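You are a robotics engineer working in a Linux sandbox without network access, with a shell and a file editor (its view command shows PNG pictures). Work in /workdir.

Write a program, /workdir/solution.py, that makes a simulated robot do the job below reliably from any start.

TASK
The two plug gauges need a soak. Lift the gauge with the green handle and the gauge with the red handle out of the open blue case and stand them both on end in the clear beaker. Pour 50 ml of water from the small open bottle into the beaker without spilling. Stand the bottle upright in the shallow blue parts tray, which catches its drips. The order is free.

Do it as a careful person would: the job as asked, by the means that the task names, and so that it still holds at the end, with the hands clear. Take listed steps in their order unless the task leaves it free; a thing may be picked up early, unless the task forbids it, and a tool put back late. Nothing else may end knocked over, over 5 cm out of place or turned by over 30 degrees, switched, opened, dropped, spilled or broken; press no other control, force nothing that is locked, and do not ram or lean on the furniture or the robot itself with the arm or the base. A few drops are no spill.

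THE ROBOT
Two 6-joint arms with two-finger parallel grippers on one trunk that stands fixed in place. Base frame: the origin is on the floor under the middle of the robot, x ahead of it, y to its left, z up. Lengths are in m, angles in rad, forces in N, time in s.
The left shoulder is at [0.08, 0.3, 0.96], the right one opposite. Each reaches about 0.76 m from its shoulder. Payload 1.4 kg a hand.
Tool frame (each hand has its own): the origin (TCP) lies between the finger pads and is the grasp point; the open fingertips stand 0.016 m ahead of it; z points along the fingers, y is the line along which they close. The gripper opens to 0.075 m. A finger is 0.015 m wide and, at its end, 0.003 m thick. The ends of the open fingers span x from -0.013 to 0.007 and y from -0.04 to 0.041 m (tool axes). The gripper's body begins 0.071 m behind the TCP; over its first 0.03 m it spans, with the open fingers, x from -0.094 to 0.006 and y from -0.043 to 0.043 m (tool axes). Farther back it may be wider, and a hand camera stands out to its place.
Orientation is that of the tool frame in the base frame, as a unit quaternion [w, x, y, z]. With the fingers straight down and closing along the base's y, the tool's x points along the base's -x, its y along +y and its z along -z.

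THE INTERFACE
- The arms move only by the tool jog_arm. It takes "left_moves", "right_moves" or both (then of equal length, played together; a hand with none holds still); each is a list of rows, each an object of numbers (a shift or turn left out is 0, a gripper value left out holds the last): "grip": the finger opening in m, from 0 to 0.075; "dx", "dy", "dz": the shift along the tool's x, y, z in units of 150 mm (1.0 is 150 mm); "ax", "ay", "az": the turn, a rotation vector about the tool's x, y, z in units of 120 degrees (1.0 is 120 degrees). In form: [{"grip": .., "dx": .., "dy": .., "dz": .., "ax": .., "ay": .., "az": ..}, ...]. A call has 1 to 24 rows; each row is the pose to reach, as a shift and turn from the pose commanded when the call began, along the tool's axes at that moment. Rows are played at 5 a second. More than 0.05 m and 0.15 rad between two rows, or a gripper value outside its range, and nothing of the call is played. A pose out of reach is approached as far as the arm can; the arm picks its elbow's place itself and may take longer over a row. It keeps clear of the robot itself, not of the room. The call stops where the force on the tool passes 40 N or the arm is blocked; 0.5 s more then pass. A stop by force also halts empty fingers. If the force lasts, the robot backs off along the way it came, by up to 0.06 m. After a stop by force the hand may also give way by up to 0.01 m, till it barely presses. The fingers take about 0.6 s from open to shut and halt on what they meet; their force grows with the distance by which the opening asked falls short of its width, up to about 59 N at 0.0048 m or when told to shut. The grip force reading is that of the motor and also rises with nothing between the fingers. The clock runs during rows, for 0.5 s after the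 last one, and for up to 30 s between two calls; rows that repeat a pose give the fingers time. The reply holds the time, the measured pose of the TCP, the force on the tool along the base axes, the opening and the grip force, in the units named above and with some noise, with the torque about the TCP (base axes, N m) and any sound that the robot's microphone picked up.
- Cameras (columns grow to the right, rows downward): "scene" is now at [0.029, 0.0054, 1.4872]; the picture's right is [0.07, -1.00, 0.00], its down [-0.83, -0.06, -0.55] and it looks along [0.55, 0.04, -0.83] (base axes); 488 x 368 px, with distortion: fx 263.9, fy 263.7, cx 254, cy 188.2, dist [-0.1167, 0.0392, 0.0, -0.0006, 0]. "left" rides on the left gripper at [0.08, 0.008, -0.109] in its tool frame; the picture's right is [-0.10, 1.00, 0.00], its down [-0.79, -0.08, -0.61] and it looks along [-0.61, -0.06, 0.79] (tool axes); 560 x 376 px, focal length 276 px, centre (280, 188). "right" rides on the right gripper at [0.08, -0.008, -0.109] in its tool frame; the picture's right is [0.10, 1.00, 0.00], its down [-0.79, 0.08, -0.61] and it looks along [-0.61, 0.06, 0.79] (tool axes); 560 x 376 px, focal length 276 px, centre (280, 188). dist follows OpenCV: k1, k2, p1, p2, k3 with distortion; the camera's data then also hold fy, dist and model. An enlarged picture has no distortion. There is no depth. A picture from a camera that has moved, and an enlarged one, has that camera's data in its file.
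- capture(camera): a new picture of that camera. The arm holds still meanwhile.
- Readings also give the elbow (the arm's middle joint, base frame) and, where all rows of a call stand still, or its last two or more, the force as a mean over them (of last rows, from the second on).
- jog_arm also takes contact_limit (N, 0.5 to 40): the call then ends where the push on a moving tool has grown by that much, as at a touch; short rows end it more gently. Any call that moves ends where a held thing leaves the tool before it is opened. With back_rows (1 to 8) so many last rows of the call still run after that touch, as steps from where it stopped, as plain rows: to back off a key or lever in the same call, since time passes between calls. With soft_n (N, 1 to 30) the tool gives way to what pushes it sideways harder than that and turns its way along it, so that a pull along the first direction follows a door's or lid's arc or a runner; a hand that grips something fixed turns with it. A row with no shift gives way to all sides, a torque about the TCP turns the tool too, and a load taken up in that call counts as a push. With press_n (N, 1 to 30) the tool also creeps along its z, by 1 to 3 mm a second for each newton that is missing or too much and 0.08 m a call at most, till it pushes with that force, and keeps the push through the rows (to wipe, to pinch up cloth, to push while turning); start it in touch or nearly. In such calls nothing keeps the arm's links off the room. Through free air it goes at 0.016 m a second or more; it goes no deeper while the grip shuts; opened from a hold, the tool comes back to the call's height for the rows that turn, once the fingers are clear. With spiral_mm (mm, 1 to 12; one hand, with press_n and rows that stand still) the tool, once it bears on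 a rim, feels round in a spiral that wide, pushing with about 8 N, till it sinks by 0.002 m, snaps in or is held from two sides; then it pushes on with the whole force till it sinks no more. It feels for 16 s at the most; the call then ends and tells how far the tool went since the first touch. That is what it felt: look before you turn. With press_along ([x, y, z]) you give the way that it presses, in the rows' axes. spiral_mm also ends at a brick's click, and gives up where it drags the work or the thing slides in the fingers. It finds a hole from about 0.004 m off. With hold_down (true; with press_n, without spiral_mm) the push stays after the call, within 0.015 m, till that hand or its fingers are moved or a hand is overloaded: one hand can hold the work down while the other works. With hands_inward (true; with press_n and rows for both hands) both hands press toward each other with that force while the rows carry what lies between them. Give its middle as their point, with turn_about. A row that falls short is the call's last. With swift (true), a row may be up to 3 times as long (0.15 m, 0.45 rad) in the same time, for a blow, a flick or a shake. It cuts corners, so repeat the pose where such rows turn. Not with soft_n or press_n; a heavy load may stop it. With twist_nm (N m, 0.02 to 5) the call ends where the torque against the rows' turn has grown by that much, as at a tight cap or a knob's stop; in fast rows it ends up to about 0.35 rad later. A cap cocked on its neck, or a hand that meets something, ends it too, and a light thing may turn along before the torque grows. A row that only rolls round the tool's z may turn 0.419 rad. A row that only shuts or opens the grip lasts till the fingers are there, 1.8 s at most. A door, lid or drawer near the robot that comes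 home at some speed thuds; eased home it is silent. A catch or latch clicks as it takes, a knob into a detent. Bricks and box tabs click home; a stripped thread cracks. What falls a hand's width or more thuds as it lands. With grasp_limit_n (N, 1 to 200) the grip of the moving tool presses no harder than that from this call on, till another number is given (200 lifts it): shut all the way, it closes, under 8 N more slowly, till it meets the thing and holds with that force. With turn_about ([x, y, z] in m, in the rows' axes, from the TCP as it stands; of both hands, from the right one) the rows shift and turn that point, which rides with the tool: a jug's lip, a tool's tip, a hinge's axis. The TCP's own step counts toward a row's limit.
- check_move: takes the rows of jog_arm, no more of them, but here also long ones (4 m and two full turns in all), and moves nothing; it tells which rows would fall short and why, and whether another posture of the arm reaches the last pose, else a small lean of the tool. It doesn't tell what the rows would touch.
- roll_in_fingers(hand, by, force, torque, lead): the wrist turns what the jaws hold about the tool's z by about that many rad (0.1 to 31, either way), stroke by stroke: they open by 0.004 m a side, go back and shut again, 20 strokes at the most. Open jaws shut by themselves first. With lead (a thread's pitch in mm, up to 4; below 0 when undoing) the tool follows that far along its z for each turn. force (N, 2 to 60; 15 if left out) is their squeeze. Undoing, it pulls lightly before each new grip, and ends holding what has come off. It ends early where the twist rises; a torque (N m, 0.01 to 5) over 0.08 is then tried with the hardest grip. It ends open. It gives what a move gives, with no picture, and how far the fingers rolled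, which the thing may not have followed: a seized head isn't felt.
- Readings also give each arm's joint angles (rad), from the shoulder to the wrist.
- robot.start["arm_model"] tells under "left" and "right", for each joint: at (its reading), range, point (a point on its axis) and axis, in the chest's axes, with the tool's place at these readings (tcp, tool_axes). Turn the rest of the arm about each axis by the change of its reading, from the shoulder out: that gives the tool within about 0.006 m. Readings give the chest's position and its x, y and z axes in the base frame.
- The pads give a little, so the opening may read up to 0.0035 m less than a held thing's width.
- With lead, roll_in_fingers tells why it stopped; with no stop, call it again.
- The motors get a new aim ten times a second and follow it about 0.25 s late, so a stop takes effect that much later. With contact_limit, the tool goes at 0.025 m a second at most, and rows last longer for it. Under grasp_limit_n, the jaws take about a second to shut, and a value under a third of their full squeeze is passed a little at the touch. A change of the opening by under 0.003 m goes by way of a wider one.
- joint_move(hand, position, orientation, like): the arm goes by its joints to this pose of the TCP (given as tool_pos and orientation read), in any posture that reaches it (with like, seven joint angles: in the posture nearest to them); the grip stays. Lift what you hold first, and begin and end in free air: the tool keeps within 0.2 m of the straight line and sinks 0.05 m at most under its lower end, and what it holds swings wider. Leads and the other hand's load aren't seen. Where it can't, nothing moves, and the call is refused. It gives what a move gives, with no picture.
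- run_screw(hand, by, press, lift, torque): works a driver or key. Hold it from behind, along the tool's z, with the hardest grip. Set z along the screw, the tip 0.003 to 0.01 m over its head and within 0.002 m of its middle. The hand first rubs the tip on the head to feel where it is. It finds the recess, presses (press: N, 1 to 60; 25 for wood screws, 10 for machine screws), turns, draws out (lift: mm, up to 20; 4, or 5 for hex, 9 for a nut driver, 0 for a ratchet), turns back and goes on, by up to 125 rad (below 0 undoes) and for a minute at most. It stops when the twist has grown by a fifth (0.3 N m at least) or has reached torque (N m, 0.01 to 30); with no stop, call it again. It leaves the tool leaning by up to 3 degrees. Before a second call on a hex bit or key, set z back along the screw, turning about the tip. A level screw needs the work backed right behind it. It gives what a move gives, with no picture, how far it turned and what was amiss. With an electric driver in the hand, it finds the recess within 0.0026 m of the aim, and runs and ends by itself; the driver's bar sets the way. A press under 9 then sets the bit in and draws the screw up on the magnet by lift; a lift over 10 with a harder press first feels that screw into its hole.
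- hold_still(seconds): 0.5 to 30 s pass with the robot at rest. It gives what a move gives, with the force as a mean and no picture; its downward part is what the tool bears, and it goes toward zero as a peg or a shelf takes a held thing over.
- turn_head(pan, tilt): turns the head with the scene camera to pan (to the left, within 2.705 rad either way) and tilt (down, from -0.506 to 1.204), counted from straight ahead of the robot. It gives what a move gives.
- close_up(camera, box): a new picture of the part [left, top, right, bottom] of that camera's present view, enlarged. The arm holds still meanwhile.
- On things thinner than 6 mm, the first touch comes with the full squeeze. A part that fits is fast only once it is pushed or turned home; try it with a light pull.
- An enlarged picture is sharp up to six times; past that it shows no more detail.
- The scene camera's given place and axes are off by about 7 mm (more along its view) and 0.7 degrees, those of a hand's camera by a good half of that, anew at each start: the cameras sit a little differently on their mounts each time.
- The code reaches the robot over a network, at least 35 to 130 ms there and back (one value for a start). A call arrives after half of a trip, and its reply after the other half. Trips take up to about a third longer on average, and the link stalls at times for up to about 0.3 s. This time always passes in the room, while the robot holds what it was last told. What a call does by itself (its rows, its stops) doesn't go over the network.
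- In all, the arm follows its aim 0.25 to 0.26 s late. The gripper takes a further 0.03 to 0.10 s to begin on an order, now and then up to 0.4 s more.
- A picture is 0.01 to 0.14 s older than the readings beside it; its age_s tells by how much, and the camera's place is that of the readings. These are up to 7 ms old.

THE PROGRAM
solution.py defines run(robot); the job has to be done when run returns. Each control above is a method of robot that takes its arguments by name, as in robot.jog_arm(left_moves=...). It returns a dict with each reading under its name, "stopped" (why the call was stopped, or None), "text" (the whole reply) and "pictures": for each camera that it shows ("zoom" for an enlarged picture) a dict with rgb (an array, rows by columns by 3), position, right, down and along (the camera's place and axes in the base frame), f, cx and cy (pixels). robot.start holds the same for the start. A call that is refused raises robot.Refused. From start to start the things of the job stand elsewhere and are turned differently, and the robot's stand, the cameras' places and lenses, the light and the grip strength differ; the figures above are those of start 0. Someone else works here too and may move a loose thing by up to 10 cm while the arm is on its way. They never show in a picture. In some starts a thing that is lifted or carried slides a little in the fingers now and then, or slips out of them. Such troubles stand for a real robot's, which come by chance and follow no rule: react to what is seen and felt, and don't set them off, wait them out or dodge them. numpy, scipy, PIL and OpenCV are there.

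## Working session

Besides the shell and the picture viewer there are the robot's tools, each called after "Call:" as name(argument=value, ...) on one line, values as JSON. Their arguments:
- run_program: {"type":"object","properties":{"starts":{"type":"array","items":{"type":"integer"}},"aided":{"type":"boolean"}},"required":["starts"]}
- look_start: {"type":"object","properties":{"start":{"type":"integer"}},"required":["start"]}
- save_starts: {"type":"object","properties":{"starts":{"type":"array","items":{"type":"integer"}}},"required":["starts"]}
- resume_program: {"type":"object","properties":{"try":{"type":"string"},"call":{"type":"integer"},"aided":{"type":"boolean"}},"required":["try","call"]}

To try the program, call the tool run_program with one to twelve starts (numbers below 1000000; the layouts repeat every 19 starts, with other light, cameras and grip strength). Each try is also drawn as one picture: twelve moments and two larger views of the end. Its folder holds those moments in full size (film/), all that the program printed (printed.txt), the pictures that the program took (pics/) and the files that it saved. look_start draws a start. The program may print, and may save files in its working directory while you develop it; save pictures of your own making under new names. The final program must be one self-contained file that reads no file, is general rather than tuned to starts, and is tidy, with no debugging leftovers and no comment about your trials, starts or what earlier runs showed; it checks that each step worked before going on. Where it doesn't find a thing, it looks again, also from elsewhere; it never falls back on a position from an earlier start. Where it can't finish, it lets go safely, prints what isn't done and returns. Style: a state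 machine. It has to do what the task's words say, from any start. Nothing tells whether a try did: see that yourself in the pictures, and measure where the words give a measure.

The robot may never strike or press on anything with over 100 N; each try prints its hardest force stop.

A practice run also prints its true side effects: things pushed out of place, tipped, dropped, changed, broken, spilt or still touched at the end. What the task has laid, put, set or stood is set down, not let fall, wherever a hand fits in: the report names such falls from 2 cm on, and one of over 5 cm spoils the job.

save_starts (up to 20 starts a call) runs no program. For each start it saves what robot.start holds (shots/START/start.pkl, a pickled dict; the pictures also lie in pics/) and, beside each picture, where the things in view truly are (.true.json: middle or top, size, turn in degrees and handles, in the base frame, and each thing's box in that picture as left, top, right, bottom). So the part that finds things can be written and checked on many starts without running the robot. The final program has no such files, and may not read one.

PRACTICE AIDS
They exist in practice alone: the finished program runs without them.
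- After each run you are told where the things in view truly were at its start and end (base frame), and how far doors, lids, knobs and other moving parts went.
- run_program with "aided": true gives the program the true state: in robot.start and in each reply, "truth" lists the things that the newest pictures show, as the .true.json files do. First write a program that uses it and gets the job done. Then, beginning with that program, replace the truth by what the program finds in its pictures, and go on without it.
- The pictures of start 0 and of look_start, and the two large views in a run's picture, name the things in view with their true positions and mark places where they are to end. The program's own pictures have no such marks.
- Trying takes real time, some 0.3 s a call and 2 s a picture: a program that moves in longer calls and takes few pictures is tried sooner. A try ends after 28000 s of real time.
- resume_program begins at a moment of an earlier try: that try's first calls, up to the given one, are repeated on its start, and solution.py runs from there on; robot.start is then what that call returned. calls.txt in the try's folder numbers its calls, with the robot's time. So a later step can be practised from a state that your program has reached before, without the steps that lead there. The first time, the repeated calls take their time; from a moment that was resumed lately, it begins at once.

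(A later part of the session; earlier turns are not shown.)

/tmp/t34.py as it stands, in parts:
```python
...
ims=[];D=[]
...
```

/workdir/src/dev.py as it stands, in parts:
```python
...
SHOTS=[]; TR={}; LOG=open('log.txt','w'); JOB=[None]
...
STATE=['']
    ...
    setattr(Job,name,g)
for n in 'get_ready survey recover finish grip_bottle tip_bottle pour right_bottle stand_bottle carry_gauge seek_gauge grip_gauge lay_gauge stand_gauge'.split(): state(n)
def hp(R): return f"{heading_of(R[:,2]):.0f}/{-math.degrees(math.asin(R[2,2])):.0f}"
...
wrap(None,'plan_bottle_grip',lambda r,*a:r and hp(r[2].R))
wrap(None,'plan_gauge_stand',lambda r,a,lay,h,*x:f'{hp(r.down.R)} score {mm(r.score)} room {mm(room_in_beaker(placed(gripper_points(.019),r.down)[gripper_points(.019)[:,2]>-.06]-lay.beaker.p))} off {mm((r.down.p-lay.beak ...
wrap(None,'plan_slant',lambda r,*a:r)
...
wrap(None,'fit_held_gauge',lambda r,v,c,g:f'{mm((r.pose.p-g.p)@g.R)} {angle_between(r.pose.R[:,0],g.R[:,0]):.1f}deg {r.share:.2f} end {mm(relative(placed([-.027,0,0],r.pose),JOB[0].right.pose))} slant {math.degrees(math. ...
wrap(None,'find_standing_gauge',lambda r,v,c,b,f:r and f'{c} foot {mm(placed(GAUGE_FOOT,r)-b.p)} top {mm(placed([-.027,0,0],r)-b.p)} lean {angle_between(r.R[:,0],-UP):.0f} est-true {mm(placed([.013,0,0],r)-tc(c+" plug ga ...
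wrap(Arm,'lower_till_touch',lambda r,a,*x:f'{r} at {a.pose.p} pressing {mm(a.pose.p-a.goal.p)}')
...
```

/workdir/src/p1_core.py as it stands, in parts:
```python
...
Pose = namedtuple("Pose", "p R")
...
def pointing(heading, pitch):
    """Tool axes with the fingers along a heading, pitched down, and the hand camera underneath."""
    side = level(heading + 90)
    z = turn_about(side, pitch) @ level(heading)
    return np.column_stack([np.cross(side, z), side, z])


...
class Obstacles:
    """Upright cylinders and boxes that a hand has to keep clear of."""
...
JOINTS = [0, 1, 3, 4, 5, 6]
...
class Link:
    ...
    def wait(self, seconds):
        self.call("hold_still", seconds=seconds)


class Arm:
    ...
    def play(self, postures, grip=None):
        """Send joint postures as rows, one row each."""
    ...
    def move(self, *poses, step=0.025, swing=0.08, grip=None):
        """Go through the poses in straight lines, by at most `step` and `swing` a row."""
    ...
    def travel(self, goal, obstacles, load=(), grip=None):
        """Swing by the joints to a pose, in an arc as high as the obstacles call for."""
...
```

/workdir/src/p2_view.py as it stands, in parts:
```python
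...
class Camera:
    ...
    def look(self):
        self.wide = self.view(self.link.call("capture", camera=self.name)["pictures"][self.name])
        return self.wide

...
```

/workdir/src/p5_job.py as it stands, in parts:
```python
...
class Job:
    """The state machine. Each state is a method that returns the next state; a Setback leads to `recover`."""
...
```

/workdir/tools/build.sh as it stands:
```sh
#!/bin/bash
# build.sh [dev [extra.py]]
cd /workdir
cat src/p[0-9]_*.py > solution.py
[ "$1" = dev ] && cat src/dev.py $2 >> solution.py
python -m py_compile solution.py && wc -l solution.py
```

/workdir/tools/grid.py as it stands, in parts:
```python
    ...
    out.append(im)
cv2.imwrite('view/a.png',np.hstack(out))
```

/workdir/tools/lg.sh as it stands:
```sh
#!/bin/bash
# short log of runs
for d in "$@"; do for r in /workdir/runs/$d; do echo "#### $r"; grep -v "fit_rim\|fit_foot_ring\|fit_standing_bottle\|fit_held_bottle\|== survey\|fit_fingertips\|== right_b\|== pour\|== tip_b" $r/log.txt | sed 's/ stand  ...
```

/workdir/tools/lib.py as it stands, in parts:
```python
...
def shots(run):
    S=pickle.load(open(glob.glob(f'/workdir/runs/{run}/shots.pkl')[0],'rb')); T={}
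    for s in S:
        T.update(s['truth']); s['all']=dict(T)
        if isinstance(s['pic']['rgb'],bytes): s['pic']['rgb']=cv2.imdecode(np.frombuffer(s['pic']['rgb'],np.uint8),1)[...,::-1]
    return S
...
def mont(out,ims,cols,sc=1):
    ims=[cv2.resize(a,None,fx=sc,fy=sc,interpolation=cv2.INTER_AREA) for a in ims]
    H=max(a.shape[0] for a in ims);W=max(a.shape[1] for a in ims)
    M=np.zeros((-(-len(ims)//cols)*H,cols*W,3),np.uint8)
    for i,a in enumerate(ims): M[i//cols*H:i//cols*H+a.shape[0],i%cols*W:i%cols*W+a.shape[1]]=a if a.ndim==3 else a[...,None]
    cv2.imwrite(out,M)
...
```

```bash
cd /workdir && for k in 1 4 10 17 18; do W=190 tools/lg.sh 016_start$k | awk '/####/{print} /== stand_gauge/{f=1} /== seek|== finish/{f=0} /SETBACK/{print} f' | grep -v "fit_held\|inspect\|== stand\|likeness" | sed 's/find_standing_gauge/FSG/; s/plan_gauge_stand/PLAN/'; done
```

```text
#### /workdir/runs/016_start1
[22 108s] PLAN 73/44 score 21.9 room 7.7 off [ 4.1  4.7 97. ] foot [-7.8  0.2 16. ] lean 10
[25 112s] aim 73/32 [ 0.7  0.4 -0.7] tracking [ 1.1 -0.6  0.5]
[28 118s] aim 73/40 [-0.4 -1.4 -1.4] tracking [ 1.8 -0.1 -0.4]
[31 126s] set_gap right 0.0192 short [-2.1  1.7 -3.8] beaker [0.4603 0.065 ]
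[36 136s] FSG red foot [-11.9   1.5   5. ] top [24.   9.9 76. ] lean 27 est-true [-0.7 -0.3 -2.5] true tilt 67 z [0.883, 0.963] at [6.7 6. ]
[49 236s] PLAN -2/44 score 10.8 room 3.6 off [  3.9 -10.6  95.3] foot [-2.3 -9.9 16. ] lean 10
[52 244s] aim -1/32 [-7.1 -6.5 -1.1] tracking [-0.8 -0.7  1.5]
[55 248s] aim -2/40 [ 0.1 -1.7  2. ] tracking [-0.9 -0.3  4.9]
[58 257s] set_gap right 0.0193 short [0.3 1.2 2.6] beaker [0.4602 0.057 ]
[63 266s] FSG red foot [-23.6  -4.6   5. ] top [20.6 15.8 68.5] lean 37 est-true [ 0.7 -0.4 -1.3] true tilt 50 z [0.882, 0.953] at [-2.2  6. ]
[63 266s] FSG green foot [ -2.2 -11.8   5. ] top [25.8 -3.4 79.5] lean 21 est-true [-1.  -2.6 -1.8] true tilt 78 z [0.883, 0.965] at [12.8 -5. ]
#### /workdir/runs/016_start4
[13 43s] SETBACK the gauge is not where it was
[31 142s] PLAN 47/32 score 19.5 room 5.3 off [ 3.5  7.9 98.8] foot [-6.9  3.6 16. ] lean 10
[34 148s] aim 47/20 [ 0.3 -0.8 -0.5] tracking [ 1.3 -1.1  1.7]
[37 153s] aim 48/28 [-2.2  4.2  1. ] tracking [-1.1  0.4 -2.1]
[40 161s] set_gap right 0.0185 short [ 1.5  0.7 -2.5] beaker [0.6115 0.0276]
[45 170s] FSG red foot [-6.8  4.2  5. ] top [25.8  3.4 78.1] lean 24 est-true [ 1.  -0.6 -1.5] true tilt 68 z [0.882, 0.963] at [8.5 4.4]
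[56 256s] SETBACK the right arm stopped short: stopped in row 2 (right hand): the held thing left the tool; the commanded pose is now the measured one
[70 307s] PLAN 47/35 score 10.7 room 5.2 off [-4.6  2.5 96.6] foot [-11.3  -8.6  16. ] lean 13
[73 313s] aim 48/23 [ 1.9 -2.3 -1.4] tracking [-0.9  2.3  0.4]
[76 318s] aim 48/31 [0.2 0.5 1.1] tracking [-1.6  0.7 -5.3]
[79 326s] set_gap right 0.0195 short [ 1.3  1.8 -2.7] beaker [0.6115 0.0276]
[84 335s] FSG red foot [-5.1 10.9  5. ] top [-24.    9.9  82.7] lean 14 est-true [-15.1   1.    4.9] true tilt 53 z [0.882, 0.956] at [0.5 9.4]
[84 335s] FSG green foot [-16.1 -17.8   5. ] top [ 4.1 15.5 74.9] lean 29 est-true [ 1.5  1.5 -1.1] true tilt 120 z [0.883, 0.96] at [-7.5 -2.6]
#### /workdir/runs/016_start10
[22 112s] PLAN 52/32 score 18.9 room 5.6 off [ 4.9  5.  95.9] foot [-3.9  3.1 16. ] lean 10
[25 117s] aim 51/20 [-0.4 -0.1 -0.8] tracking [ 0.4 -1.1  1. ]
[28 123s] aim 52/28 [3.1 0.6 0.6] tracking [-0.5 -1.   0.4]
[31 132s] set_gap right 0.0194 short [-0.7  0.4 -1.9] beaker [0.5749 0.0932]
[36 142s] FSG red foot [-3.8  1.4  5. ] top [18.4 18.4 80. ] lean 20 est-true [ 0.3  0.1 -0.5] true tilt 73 z [0.882, 0.964] at [7.1 9.8]
[45 221s] SETBACK the gauge slipped out of the fingers
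[45 223s] SETBACK the right arm stopped short: stopped in row 1 (right hand): the held thing left the tool; the commanded pose is now the measured one
[58 269s] PLAN 22/32 score 11.3 room 3.6 off [ 2.9 -9.3 95.6] foot [  1.8 -10.   16. ] lean 10
[61 275s] aim 21/20 [-0.4  2.1 -0.4] tracking [-0.9 -0.6 -1.7]
[64 277s] aim 21/28 [ 2.5 -0.6  0.3] tracking [-1.7  0.9  0.5]
[67 286s] set_gap right 0.0192 short [ 0.6  0.  -3. ] beaker [0.576  0.0883]
[72 296s] FSG red foot [-17.2 -10.2   5. ] top [ 0.  16.  78.6] lean 23 est-true [-3.6 -0.8  3.8] true tilt 51 z [0.882, 0.954] at [-5.   3.7]
[72 296s] FSG green foot [ -2.3 -19.9   5. ] top [13.9  8.  78.2] lean 24 est-true [ 0.8 -0.6  3.6] true tilt 51 z [0.882, 0.954] at [ 5.  -5.3]
#### /workdir/runs/016_start17
[22 107s] PLAN 50/44 score 20.3 room 6.4 off [ 2.5  8.1 98.8] foot [-8.3  1.8 16. ] lean 10
[25 111s] aim 50/32 [ 1.7 -2.2 -1.5] tracking [ 0.9 -1.1 -1.3]
[28 115s] aim 50/40 [-1.8  3.2 -0.4] tracking [ 1.  -0.5 -0.5]
[31 124s] set_gap right 0.0186 short [-0.5  0.8 -0.7] beaker [0.5519 0.029 ]
[36 134s] FSG red foot [-19.5  -4.6   5. ] top [15.5  4.1 76.4] lean 27 est-true [-2.1  0.8  2.7] true tilt 63 z [0.881, 0.954] at [ 0.1 -1. ]
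[49 233s] PLAN 65/32 score 7.4 room 2.9 off [ 3.1 11.5 97.9] foot [-5.4 18.  12. ] lean 3
[52 240s] aim 65/25 [-1.2  0.9  2.6] tracking [1.2 1.2 7.7]
[55 244s] aim 65/30 [ 0.1 -0.2  3.4] tracking [ 0.7  1.  -1.4]
[58 251s] set_gap right 0.0187 short [1.5 1.5 1.6] beaker [0.5519 0.029 ]
[63 261s] FSG red foot [-18.6  -7.5   5. ] top [15.5  4.1 76.5] lean 27 est-true [-1.7 -0.7  2.7] true tilt 63 z [0.881, 0.954] at [ 0.1 -1. ]
[63 261s] FSG green foot [-5.3 23.4  5. ] top [ 0.  16.  84.5] lean 7 est-true [-1.8 -0.3  0.7] true tilt 90 z [0.884, 0.964] at [-0.9 20. ]
#### /workdir/runs/016_start18
[22 109s] PLAN 52/44 score 20.6 room 6.6 off [ 2.6  7.  99. ] foot [-8.4  1.5 16. ] lean 10
[25 115s] aim 51/31 [ 1.3 -0.5 -0. ] tracking [ 3.4 -0.1  5.9]
[28 120s] aim 52/41 [-1.6  1.1  5. ] tracking [-3.3 -0.9 -4.5]
[31 129s] set_gap right 0.0182 short [-1.2  1.8  6. ] beaker [0.5514 0.0631]
[36 139s] FSG red foot [-6.8  4.2  5. ] top [20.6 15.8 79.2] lean 22 est-true [ 1.3 -0.9 -0.9] true tilt 69 z [0.883, 0.963] at [ 5.6 10.9]
[49 231s] PLAN 37/44 score 13.4 room 7.0 off [-5.4 -4.2 99.4] foot [ -6.6 -11.2  16. ] lean 10
[52 238s] aim 36/32 [-1.5  1.7 -0.2] tracking [ 1.1 -0.2 -2. ]
[55 240s] aim 36/40 [-0.8 -1.   3.5] tracking [1.1 0.3 0.1]
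[58 248s] set_gap right 0.0185 short [-0.3  0.5 -5. ] beaker [0.5536 0.0571]
[63 258s] FSG red foot [-19.9  -1.5   5. ] top [11.3 11.3 77.5] lean 25 est-true [-1.8 -2.1  3.3] true tilt 51 z [0.882, 0.954] at [-2.6  6.9]
[63 258s] FSG green foot [-15.4 -12.7   5. ] top [15.5 -4.1 78.3] lean 24 est-true [-1.4 -1.4  3.6] true tilt 56 z [0.881, 0.956] at [ 1.4 -7.1]
```

```bash
cd /workdir && cat > src/x_fric.py <<'EOF'
REC=[]
def get_ready(self):
    arm=self.right; kin=arm.kinematics
    way = [Pose(np.array([x, -.3, z]), pointing(0, 75)) for x, z in ((0.27, 1.0), (0.33, 1.06))]
    arm.move(*way, grip=0.014)
    arm.travel(Pose(np.array([.54,.03,1.13]),pointing(45,32)),Obstacles())
    arm.FRICTION=np.zeros(6); q0=arm.goal_q.copy()
    def rec(tag,pic=False):
        if pic: STATE[0]='fr'; arm.camera.look()
        REC.append((tag,arm.goal_q-q0,arm.q-q0,len(SHOTS)-1 if pic else -1))
    arm.play([q0-.02]); 
    for d in [*np.arange(-.017,.0205,.003),*np.arange(.016,-.0205,-.003),*np.arange(-.017,.0205,.003)]:
        arm.play([q0+d]); rec('all')
    arm.link.wait(3); rec('wait')
    arm.play([q0-.03]); arm.play([q0])
    for j in range(6):
        e=np.eye(6)[j]
        for d in (.03,.05,.03,.02,0,-.03,-.05,-.03,-.02,0):
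            arm.play([q0+d*e]); rec(j,True)
    pickle.dump(REC,open('rec.pkl','wb'))
Job.get_ready=get_ready
EOF
tools/build.sh dev src/x_fric.py
```

```text
1802 solution.py
```

Call:
run_program(starts=[1,4,18], aided=true)

```text
start 1: the program ran to its end; ended at 280 s after 228 calls; force stops 0; side effects: plug gauge red is still touched; picture: runs/017_start1/film.png
truly, at the start (base frame, m): green plug gauge middle [0.541, -0.15, 0.89], turned 180.0 degrees; sample beaker middle [0.46, 0.067, 0.927], turned -81.0 degrees; red plug gauge middle [0.491, -0.15, 0.89], turned 180.0 degrees; small water bottle middle [0.579, 0.091, 0.95], turned -14.0 degrees; parts tray top [0.43, 0.208, 0.884], turned 173.0 degrees; blue parts tray middle [0.43, 0.208, 0.889], turned 173.0 degrees; water bottle cap middle [0.45, 0.45, 0.887], turned -180.0 degrees; gauge case catch middle [0.449, -0.128, 0.905], slid to 0.022 (shut 0.0, open 0.022); blue gauge case middle [0.519, -0.15, 0.894], turned -180.0 degrees; gauge case lid middle [0.606, -0.151, 0.971], turned to 105.0 degrees (shut 0.0, open 105.0); belt speed dial middle [0.545, 0.59, 0.946], turned to 0.0 degrees (shut -90.0, open 90.0)
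truly, at the end (base frame, m): green plug gauge middle [0.543, -0.15, 0.89], turned -180.0 degrees; sample beaker middle [0.46, 0.067, 0.927], turned -82.0 degrees; red plug gauge middle [0.443, 0.077, 1.043], turned 99.0 degrees; small water bottle middle [0.429, 0.217, 0.954], turned -7.0 degrees; parts tray top [0.43, 0.208, 0.884], turned 173.0 degrees; blue parts tray middle [0.43, 0.208, 0.889], turned 173.0 degrees; gauge case catch middle [0.451, -0.128, 0.905], slid to 0.022 (shut 0.0, open 0.022); belt emergency stop middle [0.455, 0.59, 0.961], slid to 0.0 (shut 0.0, open 0.008); water bottle cap middle [0.45, 0.45, 0.887], turned -180.0 degrees; gauge case lid middle [0.608, -0.15, 0.971], turned to 105.0 degrees (shut 0.0, open 105.0); blue gauge case middle [0.521, -0.15, 0.894], turned -180.0 degrees; belt speed dial middle [0.545, 0.59, 0.946], turned to 0.0 degrees (shut -90.0, open 90.0); right lane switch middle [0.545, 0.685, 0.943], turned to 0.0 degrees (shut -45.0, open 45.0)
truly, parts that move: gauge case catch slides from 0 (shut) to 22 (open) mm: 22 at the start, 22 to 22 on the way, 22 at the end; gauge case lid turns from 0 (shut) to 105 (open) degrees: 105 at the start, 105 to 105 on the way, 105 at the end; belt speed dial turns from -90 (shut) to 90 (open) degrees: 0 at the start, 0 to 0 on the way, 0 at the end; right lane switch turns from -45 (shut) to 45 (open) degrees: 0 at the start, 0 to 0 on the way, 0 at the end; belt emergency stop slides from 0 (shut) to 8 (open) mm: 0 at the start, 0 to 0 on the way, 0 at the end; left lane switch turns from -45 (shut) to 45 (open) degrees: 0 at the start, 0 to 0 on the way, 0 at the end
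Setback in 'look round': jog_arm was refused: row 1 steps farther than a row can; nothing moved
CRASH

start 4: the program ran to its end; ended at 243 s after 183 calls; force stops 0; side effects: water bottle is still touched; picture: runs/017_start4/film.png
truly, at the start (base frame, m): green plug gauge middle [0.591, -0.2, 0.89], turned 180.0 degrees; sample beaker middle [0.61, 0.029, 0.927], turned -43.0 degrees; red plug gauge middle [0.541, -0.2, 0.89], turned 180.0 degrees; small water bottle middle [0.615, 0.133, 0.95], turned -118.0 degrees; parts tray top [0.461, 0.14, 0.884], turned 84.0 degrees; blue parts tray middle [0.461, 0.14, 0.889], turned 84.0 degrees; gauge case catch middle [0.499, -0.178, 0.905], slid to 0.022 (shut 0.0, open 0.022); blue gauge case middle [0.569, -0.2, 0.894], turned -180.0 degrees; belt emergency stop middle [0.505, 0.54, 0.961], slid to 0.0 (shut 0.0, open 0.008); gauge case lid middle [0.656, -0.201, 0.971], turned to 105.0 degrees (shut 0.0, open 105.0); belt speed dial middle [0.595, 0.54, 0.946], turned to 0.0 degrees (shut -90.0, open 90.0); right lane switch middle [0.595, 0.635, 0.943], turned to 0.0 degrees (shut -45.0, open 45.0)
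truly, at the end (base frame, m): green plug gauge middle [0.591, -0.2, 0.89], turned 180.0 degrees; sample beaker middle [0.61, 0.029, 0.927], turned -43.0 degrees; red plug gauge middle [0.541, -0.2, 0.89], turned 180.0 degrees; small water bottle middle [0.168, 0.444, 0.997], turned -5.0 degrees; parts tray top [0.461, 0.14, 0.884], turned 84.0 degrees; belt emergency stop middle [0.505, 0.54, 0.961], slid to 0.0 (shut 0.0, open 0.008); water bottle cap middle [0.5, 0.4, 0.887], turned -180.0 degrees; belt speed dial middle [0.595, 0.54, 0.946], turned to 0.0 degrees (shut -90.0, open 90.0); right lane switch middle [0.595, 0.635, 0.943], turned to 0.0 degrees (shut -45.0, open 45.0); gauge case catch middle [0.499, -0.178, 0.905], slid to 0.022 (shut 0.0, open 0.022)
truly, parts that move: gauge case catch slides from 0 (shut) to 22 (open) mm: 22 at the start, 22 to 22 on the way, 22 at the end; belt emergency stop slides from 0 (shut) to 8 (open) mm: 0 at the start, 0 to 0 on the way, 0 at the end; gauge case lid turns from 0 (shut) to 105 (open) degrees: 105 at the start, 105 to 105 on the way, 105 at the end; belt speed dial turns from -90 (shut) to 90 (open) degrees: 0 at the start, 0 to 0 on the way, 0 at the end; right lane switch turns from -45 (shut) to 45 (open) degrees: 0 at the start, 0 to 0 on the way, 0 at the end
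Setback in 'look round': jog_arm was refused: row 1 steps farther than a row can; nothing moved
Setback in 'pour': the bottle slipped out of the fingers
Setback in 'look round': not found: bottle
Setback in 'look round': not found: bottle
Setback in 'look round': not found: bottle
Setback in 'look round': not found: bottle
Setback in 'look round': not found: bottle
Setback in 'look round': not found: bottle
0 ml are in the beaker. Not done: pour, stand the bottle, stand the red gauge, stand the green gauge.

start 18: the program ran to its end; ended at 283 s after 239 calls; force stops 0; side effects: plug gauge red is still touched; picture: runs/017_start18/film.png
truly, at the start (base frame, m): green plug gauge middle [0.541, -0.15, 0.89], turned 180.0 degrees; sample beaker middle [0.552, 0.065, 0.927], turned -107.0 degrees; red plug gauge middle [0.491, -0.15, 0.89], turned 180.0 degrees; small water bottle middle [0.575, 0.16, 0.95], turned -31.0 degrees; parts tray top [0.431, 0.211, 0.884], turned -108.0 degrees; blue parts tray middle [0.431, 0.211, 0.889], turned -108.0 degrees; water bottle cap middle [0.45, 0.45, 0.887], turned -180.0 degrees; gauge case catch middle [0.449, -0.128, 0.905], slid to 0.022 (shut 0.0, open 0.022); blue gauge case middle [0.519, -0.15, 0.894], turned -180.0 degrees; gauge case lid middle [0.606, -0.151, 0.971], turned to 105.0 degrees (shut 0.0, open 105.0); belt speed dial middle [0.545, 0.59, 0.946], turned to 0.0 degrees (shut -90.0, open 90.0)
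truly, at the end (base frame, m): green plug gauge middle [0.543, -0.15, 0.89], turned -180.0 degrees; sample beaker middle [0.552, 0.065, 0.927], turned -107.0 degrees; red plug gauge middle [0.536, 0.071, 1.052], turned 105.0 degrees; small water bottle middle [0.439, 0.203, 0.954], turned -79.0 degrees; parts tray top [0.432, 0.211, 0.884], turned -108.0 degrees; gauge case lid middle [0.608, -0.15, 0.971], turned to 105.0 degrees (shut 0.0, open 105.0); blue parts tray middle [0.432, 0.211, 0.889], turned -108.0 degrees; gauge case catch middle [0.451, -0.128, 0.905], slid to 0.022 (shut 0.0, open 0.022); water bottle cap middle [0.45, 0.45, 0.887], turned -180.0 degrees; blue gauge case middle [0.521, -0.15, 0.894], turned -180.0 degrees; belt emergency stop middle [0.455, 0.59, 0.961], slid to 0.0 (shut 0.0, open 0.008); belt speed dial middle [0.545, 0.59, 0.946], turned to 0.0 degrees (shut -90.0, open 90.0); right lane switch middle [0.545, 0.685, 0.943], turned to 0.0 degrees (shut -45.0, open 45.0)
truly, parts that move: gauge case catch slides from 0 (shut) to 22 (open) mm: 22 at the start, 22 to 22 on the way, 22 at the end; gauge case lid turns from 0 (shut) to 105 (open) degrees: 105 at the start, 105 to 105 on the way, 105 at the end; belt speed dial turns from -90 (shut) to 90 (open) degrees: 0 at the start, 0 to 0 on the way, 0 at the end; right lane switch turns from -45 (shut) to 45 (open) degrees: 0 at the start, 0 to 0 on the way, 0 at the end; belt emergency stop slides from 0 (shut) to 8 (open) mm: 0 at the start, 0 to 0 on the way, 0 at the end; left lane switch turns from -45 (shut) to 45 (open) degrees: 0 at the start, 0 to 0 on the way, 0 at the end
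Setback in 'look round': jog_arm was refused: row 1 steps farther than a row can; nothing moved
CRASH
```

```bash
cd /workdir && grep -v "fit_rim\|fit_standing\|fit_fingertips" runs/017_start4/log.txt | head -40 | cut -c1-220; cat > /tmp/v3.py <<'EOF'
exec(open('/workdir/tools/lib.py').read())
S=shots('017_start4'); ims=[]
for i,s in enumerate(S):
    if s['cam']=='left' and s['tag'] in('grip_bottle','tip_bottle','pour','survey') and len(ims)<6 and not s['zoom']:
        im=s['pic']['rgb'][...,::-1].copy(); t=s['all']['small water bottle']; cv2.putText(im,f"{i} {s['tag']} gap {s['read']['left_finger_gap']} {t['tilt']} {t['foot_top_z']}",(5,20),0,.55,(0,0,255),2); ims.append(im)
mont('view/a.png',ims,3)
EOF
python /tmp/v3.py
```

```text
[0 42s] == recover look round
[0 43s] == survey look round
[5 55s] fit_foot_ring [-1.1  0.9] 1.00 ml before 0.0
[5 55s] inspect_beaker ml 0.0 case [ 0.576 -0.179] tray [0.459 0.157] bottle [0.612 0.151] beaker [0.61  0.046]
[5 55s] == grip_bottle pour
[5 55s] plan_bottle_grip -55/24
[7 66s] fit_near_bottle [  8.2 -29.9   3.9] [0.0046 0.0224 0.9997]
[8 70s] fit_near_bottle [  5.5 -20.5   7.9] [0.0005 0.0373 0.9993]
[9 74s] fit_near_bottle [ 0.8 -3.2 -1.9] [0.0127 0.0284 0.9995]
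[9 78s] set_gap left 0.0464 short [ 1.4 -0.7  3.3] beaker [0.6115 0.0276]
[9 80s] SETBACK the bottle slipped out of the fingers
[9 80s] == recover pour
[9 82s] == survey look round
[19 112s] SETBACK not found: bottle
[19 112s] == recover look round
[19 113s] == survey look round
[28 137s] SETBACK not found: bottle
[28 137s] == recover look round
[28 138s] == survey look round
[37 163s] SETBACK not found: bottle
[37 163s] == recover look round
[37 164s] == survey look round
[46 189s] SETBACK not found: bottle
[46 189s] == recover look round
[46 190s] == survey look round
[56 216s] SETBACK not found: bottle
[56 216s] == recover look round
[56 217s] == survey look round
[66 243s] SETBACK not found: bottle
[66 243s] == finish look round
```

View /workdir/view/a.png

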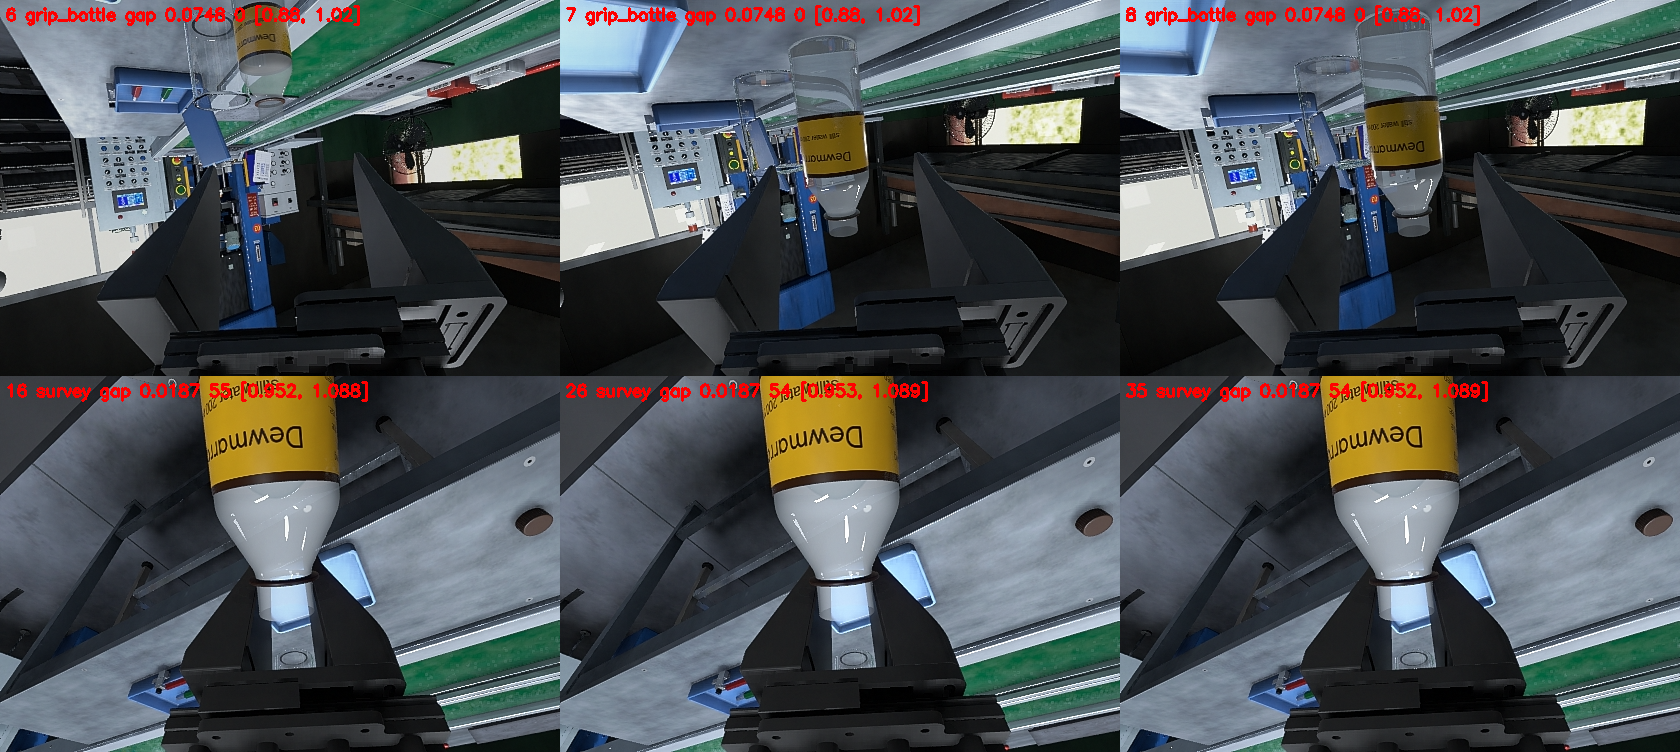

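```bash
cd /workdir && for k in 4 10; do grep -B7 -A6 "SETBACK the right arm stopped short: stopped in row 2\|SETBACK the gauge slipped\|SETBACK the gauge is not" runs/016_start$k/log.txt | cut -c1-170; echo; done; grep -h -B2 "== carry_gauge" runs/016_*/log.txt | grep "fit_held\|set_gap" | cut -c1-100
cat > /tmp/v3.py <<'EOF'
exec(open('/workdir/tools/lib.py').read())
ims=[]
for run,idx in (('016_start4',[12,55]),('016_start10',[44])):
  S=shots(run)
  for i in idx:
    s=S[i]; im=s['pic']['rgb'][...,::-1].copy(); cv2.putText(im,f"{run} {i} {s['tag']} {s['cam']}",(5,20),0,.55,(0,0,255),2); ims.append(im)
mont('view/a.png',ims,3)
EOF
python /tmp/v3.py
```

```text
[9 20s] fit_foot_ring [-0.8  0.8] 0.99 ml before 0.0
[9 20s] inspect_beaker ml 0.0 case [ 0.576 -0.18 ] tray [0.459 0.157] bottle [0.612 0.151] beaker [0.61  0.046]
[9 20s] == seek_gauge stand the red gauge
[11 20s] fit_lying_gauge [ 0.5428 -0.1682] 0.85 est-true [ 1.8 31.8 -0. ]
[11 20s] plan_slant 22
[11 20s] == grip_gauge stand the red gauge
[13 43s] fit_near_gauge None None
[13 43s] SETBACK the gauge is not where it was
[13 43s] == recover stand the red gauge
[13 44s] == survey look round
[18 50s] fit_foot_ring [-0.7  0.8] 1.00 ml before 0.0
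[18 50s] inspect_beaker ml 0.0 case [ 0.576 -0.179] tray [0.459 0.157] bottle [0.612 0.151] beaker [0.61  0.046]
[18 50s] == seek_gauge stand the red gauge
[20 50s] fit_lying_gauge [ 0.5489 -0.1977] 0.85 est-true [ 1.9 32.3 -0. ]
--
[53 227s] == grip_gauge stand the green gauge
[54 237s] fit_near_gauge [-8.9  0.8  4.7] 79.5
[55 240s] fit_near_gauge [-0.4  3.6  4.6] 79.9
[55 248s] lower_till_touch True at [ 0.4646 -0.35    0.8968] pressing [-2.8  2.4  6.8]
[55 250s] set_gap right 0.0139 short [-0.6  2.2  6.6] beaker [0.6115 0.0276]
[56 252s] fit_held_gauge [-2.4 -0.   0.8] 0.8deg 0.90 end [-4.9  1.2  7.7] slant 22 est-true [ -3.2 -13.4   3.7] lean 91 true tilt 29 z [0.908, 0.928] at [-135.5 -344.6]
[56 252s] == carry_gauge stand the green gauge
[56 256s] SETBACK the right arm stopped short: stopped in row 2 (right hand): the held thing left the tool; the commanded pose is now the measured one
[56 256s] == recover stand the green gauge
[56 258s] == survey look round
[61 262s] find_standing_gauge red foot [-6.8  4.2  5. ] top [25.8  3.4 78.1] lean 24 est-true [ 1.  -0.6 -1.5] true tilt 68 z [0.882, 0.963] at [8.5 4.4]
[61 262s] inspect_beaker ml 0.0 case [ 0.577 -0.179] tray [0.459 0.157] bottle [0.612 0.151] beaker [0.61  0.046]
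[61 262s] == seek_gauge stand the green gauge
[63 262s] fit_lying_gauge [ 0.4637 -0.3258] 0.90 est-true [2.7 9.2 0.5]

[43 194s] fit_held_gauge [-0.2  0.   1. ] 0.8deg 0.41 end [35.4  0.1  9.6] slant 0 est-true [-1.5  6.1  9.9] lean 88 true tilt 4 z [0.994, 1.015] at [-116.9 -378.2]
[44 198s] lower_till_touch True at [ 0.4601 -0.291   0.9043] pressing [ 0.6  0.7 -1.3]
[44 200s] set_gap right 0.0289 short [ 1.   0.6 -2.5] beaker [0.5749 0.0932]
[44 201s] == grip_gauge stand the green gauge
[45 211s] fit_near_gauge [ 4.3 -1.7  8.1] 101.7
[45 218s] lower_till_touch True at [ 0.4673 -0.3294  0.8993] pressing [-0.2 -0.5  6.5]
[45 219s] set_gap right 0.0135 short [-1.1  0.2  5.6] beaker [0.5749 0.0932]
[45 221s] SETBACK the gauge slipped out of the fingers
[45 221s] == recover stand the green gauge
[45 222s] == survey look round
[45 223s] SETBACK the right arm stopped short: stopped in row 1 (right hand): the held thing left the tool; the commanded pose is now the measured one
[45 223s] == recover look round
[45 224s] == survey look round
[50 228s] find_standing_gauge red foot [-3.8  1.4  5. ] top [18.4 18.4 80. ] lean 20 est-true [ 0.3  0.1 -0.5] true tilt 73 z [0.882, 0.964] at [7.1 9.8]

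[18 94s] set_gap right 0.0134 short [-0.7  1.6  2.4] beaker [0.4603 0.065 ]
[19 96s] fit_held_gauge [-1.7  0.   0.3] 2.7deg 0.88 end [-2.6 -1.   7.9] slant 34 est-true [7.1 8.4
[45 220s] set_gap right 0.0134 short [-3.3  3.3  2.4] beaker [0.4603 0.065 ]
[46 221s] fit_held_gauge [-2.3 -0.   0.3] 1.0deg 0.84 end [-3.1 -0.2  7.6] slant 34 est-true [7.9 8.
[18 97s] set_gap right 0.0135 short [-2.2 -0.1  8.6] beaker [0.5749 0.0932]
[19 99s] fit_held_gauge [-0.  -0.   0.6] 0.4deg 0.85 end [-2.8  0.5  8.6] slant 22 est-true [-4.5  7
[54 257s] set_gap right 0.0136 short [-0.6  0.6  5.2] beaker [0.5749 0.0932]
[55 258s] fit_held_gauge [-0.5 -0.   0.2] 0.9deg 0.94 end [-3.2  0.7  8.5] slant 22 est-true [-4.3  
[18 102s] set_gap right 0.0138 short [-1.4  1.3  3.6] beaker [0.6007 0.106 ]
[19 104s] fit_held_gauge [ 0.3 -0.   1.1] 0.2deg 0.50 end [-3.2  1.1  8.7] slant 16 est-true [-13.8 
[45 224s] set_gap right 0.0138 short [-1.   1.6  4.3] beaker [0.5956 0.108 ]
[46 225s] fit_held_gauge [ 1.3 -0.   0.8] 0.4deg 0.94 end [-0.8  0.6  9.3] slant 28 est-true [-14.6 
[18 92s] set_gap right 0.0134 short [-2.4  1.4  4.6] beaker [0.5519 0.029 ]
[19 93s] fit_held_gauge [ 1.4 -0.   0.1] 0.5deg 0.76 end [ 0.  -0.2  9.6] slant 34 est-true [ 9.4 -4
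[45 219s] set_gap right 0.0138 short [-4.7  1.7  7.4] beaker [0.5519 0.029 ]
[46 221s] fit_held_gauge [ 2.1 -0.   0.3] 1.7deg 0.96 end [ 0.6 -0.5 10. ] slant 34 est-true [ 9.4 -
[18 96s] set_gap right 0.0133 short [0.5 1.2 5.5] beaker [0.5514 0.0631]
[19 98s] fit_held_gauge [-1.5  0.   2. ] 1.0deg 0.57 end [-2.4  2.5  8. ] slant 34 est-true [ 5.8 10
[45 215s] set_gap right 0.0135 short [0.5 0.5 5.7] beaker [0.5514 0.0631]
[46 217s] fit_held_gauge [-0.6  0.   1.3] 0.9deg 0.88 end [-1.6  1.7  8.5] slant 34 est-true [ 5.6 1
[27 128s] set_gap right 0.0135 short [ 3.2 -0.3  6.3] beaker [0.6115 0.0276]
[28 129s] fit_held_gauge [2.2 0.  1.1] 0.2deg 0.57 end [-0.7  1.2  9.4] slant 22 est-true [ -2.4 -14
[55 250s] set_gap right 0.0139 short [-0.6  2.2  6.6] beaker [0.6115 0.0276]
[56 252s] fit_held_gauge [-2.4 -0.   0.8] 0.8deg 0.90 end [-4.9  1.2  7.7] slant 22 est-true [ -3.2 
[66 292s] set_gap right 0.0135 short [0.5 1.4 4.3] beaker [0.6115 0.0276]
[67 293s] fit_held_gauge [ 0.8 -0.   0.3] 0.5deg 0.91 end [-2.   0.5  8.9] slant 22 est-true [ -3.7 
```

View /workdir/view/a.png

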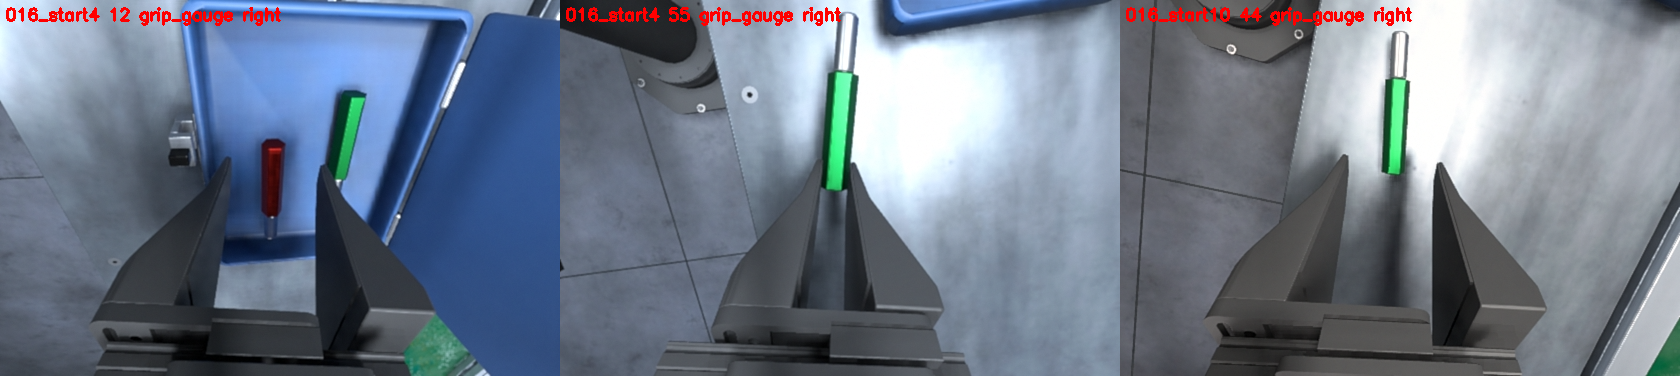

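```bash
cd /workdir && python - <<'EOF'
s=open('src/x_fric.py').read()
s=s.replace("arm.play([q0-.03]); arm.play([q0])","arm.play([q0,q0-.015,q0-.03]); arm.play([q0-.015,q0])")
s+="Job.recover=lambda self:None\n"
open('src/x_fric.py','w').write(s)
EOF
tools/build.sh dev src/x_fric.py
```

```text
1803 solution.py
```

Call:
run_program(starts=[1,4,18], aided=true)

```text
start 1: the program ran to its end; ended at 101 s after 165 calls; force stops 0; side effects: none; picture: runs/018_start1/film.png
truly, at the start (base frame, m): green plug gauge middle [0.541, -0.15, 0.89], turned 180.0 degrees; sample beaker middle [0.46, 0.067, 0.927], turned -81.0 degrees; red plug gauge middle [0.491, -0.15, 0.89], turned 180.0 degrees; small water bottle middle [0.579, 0.091, 0.95], turned -14.0 degrees; parts tray top [0.43, 0.208, 0.884], turned 173.0 degrees; blue parts tray middle [0.43, 0.208, 0.889], turned 173.0 degrees; water bottle cap middle [0.45, 0.45, 0.887], turned -180.0 degrees; gauge case catch middle [0.449, -0.128, 0.905], slid to 0.022 (shut 0.0, open 0.022); blue gauge case middle [0.519, -0.15, 0.894], turned -180.0 degrees; gauge case lid middle [0.606, -0.151, 0.971], turned to 105.0 degrees (shut 0.0, open 105.0); belt speed dial middle [0.545, 0.59, 0.946], turned to 0.0 degrees (shut -90.0, open 90.0)
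truly, at the end (base frame, m): green plug gauge middle [0.541, -0.15, 0.89], turned 180.0 degrees; sample beaker middle [0.46, 0.067, 0.927], turned -81.0 degrees; red plug gauge middle [0.491, -0.15, 0.89], turned 180.0 degrees; small water bottle middle [0.579, 0.091, 0.95], turned -14.0 degrees; parts tray top [0.43, 0.208, 0.884], turned 173.0 degrees; blue parts tray middle [0.43, 0.208, 0.889], turned 173.0 degrees; water bottle cap middle [0.45, 0.45, 0.887], turned -180.0 degrees; gauge case lid middle [0.606, -0.151, 0.971], turned to 105.0 degrees (shut 0.0, open 105.0); gauge case catch middle [0.449, -0.128, 0.905], slid to 0.022 (shut 0.0, open 0.022); blue gauge case middle [0.519, -0.15, 0.894], turned -180.0 degrees; belt emergency stop middle [0.455, 0.59, 0.961], slid to 0.0 (shut 0.0, open 0.008); belt speed dial middle [0.545, 0.59, 0.946], turned to 0.0 degrees (shut -90.0, open 90.0)
truly, parts that move: gauge case catch slides from 0 (shut) to 22 (open) mm: 22 at the start, 22 to 22 on the way, 22 at the end; gauge case lid turns from 0 (shut) to 105 (open) degrees: 105 at the start, 105 to 105 on the way, 105 at the end; belt speed dial turns from -90 (shut) to 90 (open) degrees: 0 at the start, 0 to 0 on the way, 0 at the end; belt emergency stop slides from 0 (shut) to 8 (open) mm: 0 at the start, 0 to 0 on the way, 0 at the end

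start 4: the program ran to its end; ended at 98 s after 165 calls; force stops 0; side effects: none; picture: runs/018_start4/film.png
truly, at the start (base frame, m): green plug gauge middle [0.591, -0.2, 0.89], turned 180.0 degrees; sample beaker middle [0.61, 0.029, 0.927], turned -43.0 degrees; red plug gauge middle [0.541, -0.2, 0.89], turned 180.0 degrees; small water bottle middle [0.615, 0.133, 0.95], turned -118.0 degrees; parts tray top [0.461, 0.14, 0.884], turned 84.0 degrees; blue parts tray middle [0.461, 0.14, 0.889], turned 84.0 degrees; gauge case catch middle [0.499, -0.178, 0.905], slid to 0.022 (shut 0.0, open 0.022); blue gauge case middle [0.569, -0.2, 0.894], turned -180.0 degrees; belt emergency stop middle [0.505, 0.54, 0.961], slid to 0.0 (shut 0.0, open 0.008); gauge case lid middle [0.656, -0.201, 0.971], turned to 105.0 degrees (shut 0.0, open 105.0); belt speed dial middle [0.595, 0.54, 0.946], turned to 0.0 degrees (shut -90.0, open 90.0); right lane switch middle [0.595, 0.635, 0.943], turned to 0.0 degrees (shut -45.0, open 45.0)
truly, at the end (base frame, m): green plug gauge middle [0.591, -0.2, 0.89], turned 180.0 degrees; sample beaker middle [0.61, 0.029, 0.927], turned -43.0 degrees; red plug gauge middle [0.541, -0.2, 0.89], turned 180.0 degrees; small water bottle middle [0.615, 0.133, 0.95], turned -118.0 degrees; parts tray top [0.461, 0.14, 0.884], turned 84.0 degrees; water bottle cap middle [0.5, 0.4, 0.887], turned -180.0 degrees; blue parts tray middle [0.461, 0.14, 0.889], turned 84.0 degrees; gauge case lid middle [0.656, -0.201, 0.971], turned to 105.0 degrees (shut 0.0, open 105.0); gauge case catch middle [0.499, -0.178, 0.905], slid to 0.022 (shut 0.0, open 0.022); belt emergency stop middle [0.505, 0.54, 0.961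], slid to 0.0 (shut 0.0, open 0.008); blue gauge case middle [0.569, -0.2, 0.894], turned -180.0 degrees; belt speed dial middle [0.595, 0.54, 0.946], turned to 0.0 degrees (shut -90.0, open 90.0); right lane switch middle [0.595, 0.635, 0.943], turned to 0.0 degrees (shut -45.0, open 45.0)
truly, parts that move: gauge case catch slides from 0 (shut) to 22 (open) mm: 22 at the start, 22 to 22 on the way, 22 at the end; belt emergency stop slides from 0 (shut) to 8 (open) mm: 0 at the start, 0 to 0 on the way, 0 at the end; gauge case lid turns from 0 (shut) to 105 (open) degrees: 105 at the start, 105 to 105 on the way, 105 at the end; belt speed dial turns from -90 (shut) to 90 (open) degrees: 0 at the start, 0 to 0 on the way, 0 at the end; right lane switch turns from -45 (shut) to 45 (open) degrees: 0 at the start, 0 to 0 on the way, 0 at the end

start 18: the program ran to its end; ended at 96 s after 165 calls; force stops 0; side effects: none; picture: runs/018_start18/film.png
truly, at the start (base frame, m): green plug gauge middle [0.541, -0.15, 0.89], turned 180.0 degrees; sample beaker middle [0.552, 0.065, 0.927], turned -107.0 degrees; red plug gauge middle [0.491, -0.15, 0.89], turned 180.0 degrees; small water bottle middle [0.575, 0.16, 0.95], turned -31.0 degrees; parts tray top [0.431, 0.211, 0.884], turned -108.0 degrees; blue parts tray middle [0.431, 0.211, 0.889], turned -108.0 degrees; water bottle cap middle [0.45, 0.45, 0.887], turned -180.0 degrees; gauge case catch middle [0.449, -0.128, 0.905], slid to 0.022 (shut 0.0, open 0.022); blue gauge case middle [0.519, -0.15, 0.894], turned -180.0 degrees; gauge case lid middle [0.606, -0.151, 0.971], turned to 105.0 degrees (shut 0.0, open 105.0); belt speed dial middle [0.545, 0.59, 0.946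], turned to 0.0 degrees (shut -90.0, open 90.0)
truly, at the end (base frame, m): green plug gauge middle [0.541, -0.15, 0.89], turned 180.0 degrees; sample beaker middle [0.552, 0.065, 0.927], turned -107.0 degrees; red plug gauge middle [0.491, -0.15, 0.89], turned 180.0 degrees; small water bottle middle [0.575, 0.16, 0.95], turned -31.0 degrees; parts tray top [0.431, 0.211, 0.884], turned -108.0 degrees; blue parts tray middle [0.431, 0.211, 0.889], turned -108.0 degrees; water bottle cap middle [0.45, 0.45, 0.887], turned -180.0 degrees; gauge case lid middle [0.606, -0.151, 0.971], turned to 105.0 degrees (shut 0.0, open 105.0); gauge case catch middle [0.449, -0.128, 0.905], slid to 0.022 (shut 0.0, open 0.022); blue gauge case middle [0.519, -0.15, 0.894], turned -180.0 degrees; belt emergency stop middle [0.455, 0.59, 0.961], slid to 0.0 (shut 0.0, open 0.008); belt speed dial middle [0.545, 0.59, 0.946], turned to 0.0 degrees (shut -90.0, open 90.0)
truly, parts that move: gauge case catch slides from 0 (shut) to 22 (open) mm: 22 at the start, 22 to 22 on the way, 22 at the end; gauge case lid turns from 0 (shut) to 105 (open) degrees: 105 at the start, 105 to 105 on the way, 105 at the end; belt speed dial turns from -90 (shut) to 90 (open) degrees: 0 at the start, 0 to 0 on the way, 0 at the end; belt emergency stop slides from 0 (shut) to 8 (open) mm: 0 at the start, 0 to 0 on the way, 0 at the end
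```

```bash
cd /workdir && cat > /tmp/t51.py <<'EOF'
exec(open('/workdir/tools/lib.py').read())
import matplotlib; matplotlib.use('Agg'); import matplotlib.pyplot as plt
fig,ax=plt.subplots(3,6,figsize=(18,9))
for r,k in enumerate((1,4,18)):
    R=pickle.load(open(f'runs/018_start{k}/rec.pkl','rb')); A=[x for x in R if x[0] in('all','wait')]
    for j in range(6):
        ax[r,j].plot([x[1][j]*1000 for x in A],[x[2][j]*1000 for x in A],'.-'); B=[x for x in R if x[0]==j]
        ax[r,j].plot([x[1][j]*1000 for x in B],[x[2][j]*1000 for x in B],'x:'); ax[r,j].plot([-50,50],[-50,50],'k',lw=.5); ax[r,j].set_title(f'start {k} joint {JOINTS[j]}'); ax[r,j].grid()
plt.tight_layout(); plt.savefig('view/a.png',dpi=90)
EOF
python /tmp/t51.py
```

```text
Traceback (most recent call last):
  File "/tmp/t51.py", line 2, in <module>
    import matplotlib; matplotlib.use('Agg'); import matplotlib.pyplot as plt
    ^^^^^^^^^^^^^^^^^
ModuleNotFoundError: No module named 'matplotlib'
```

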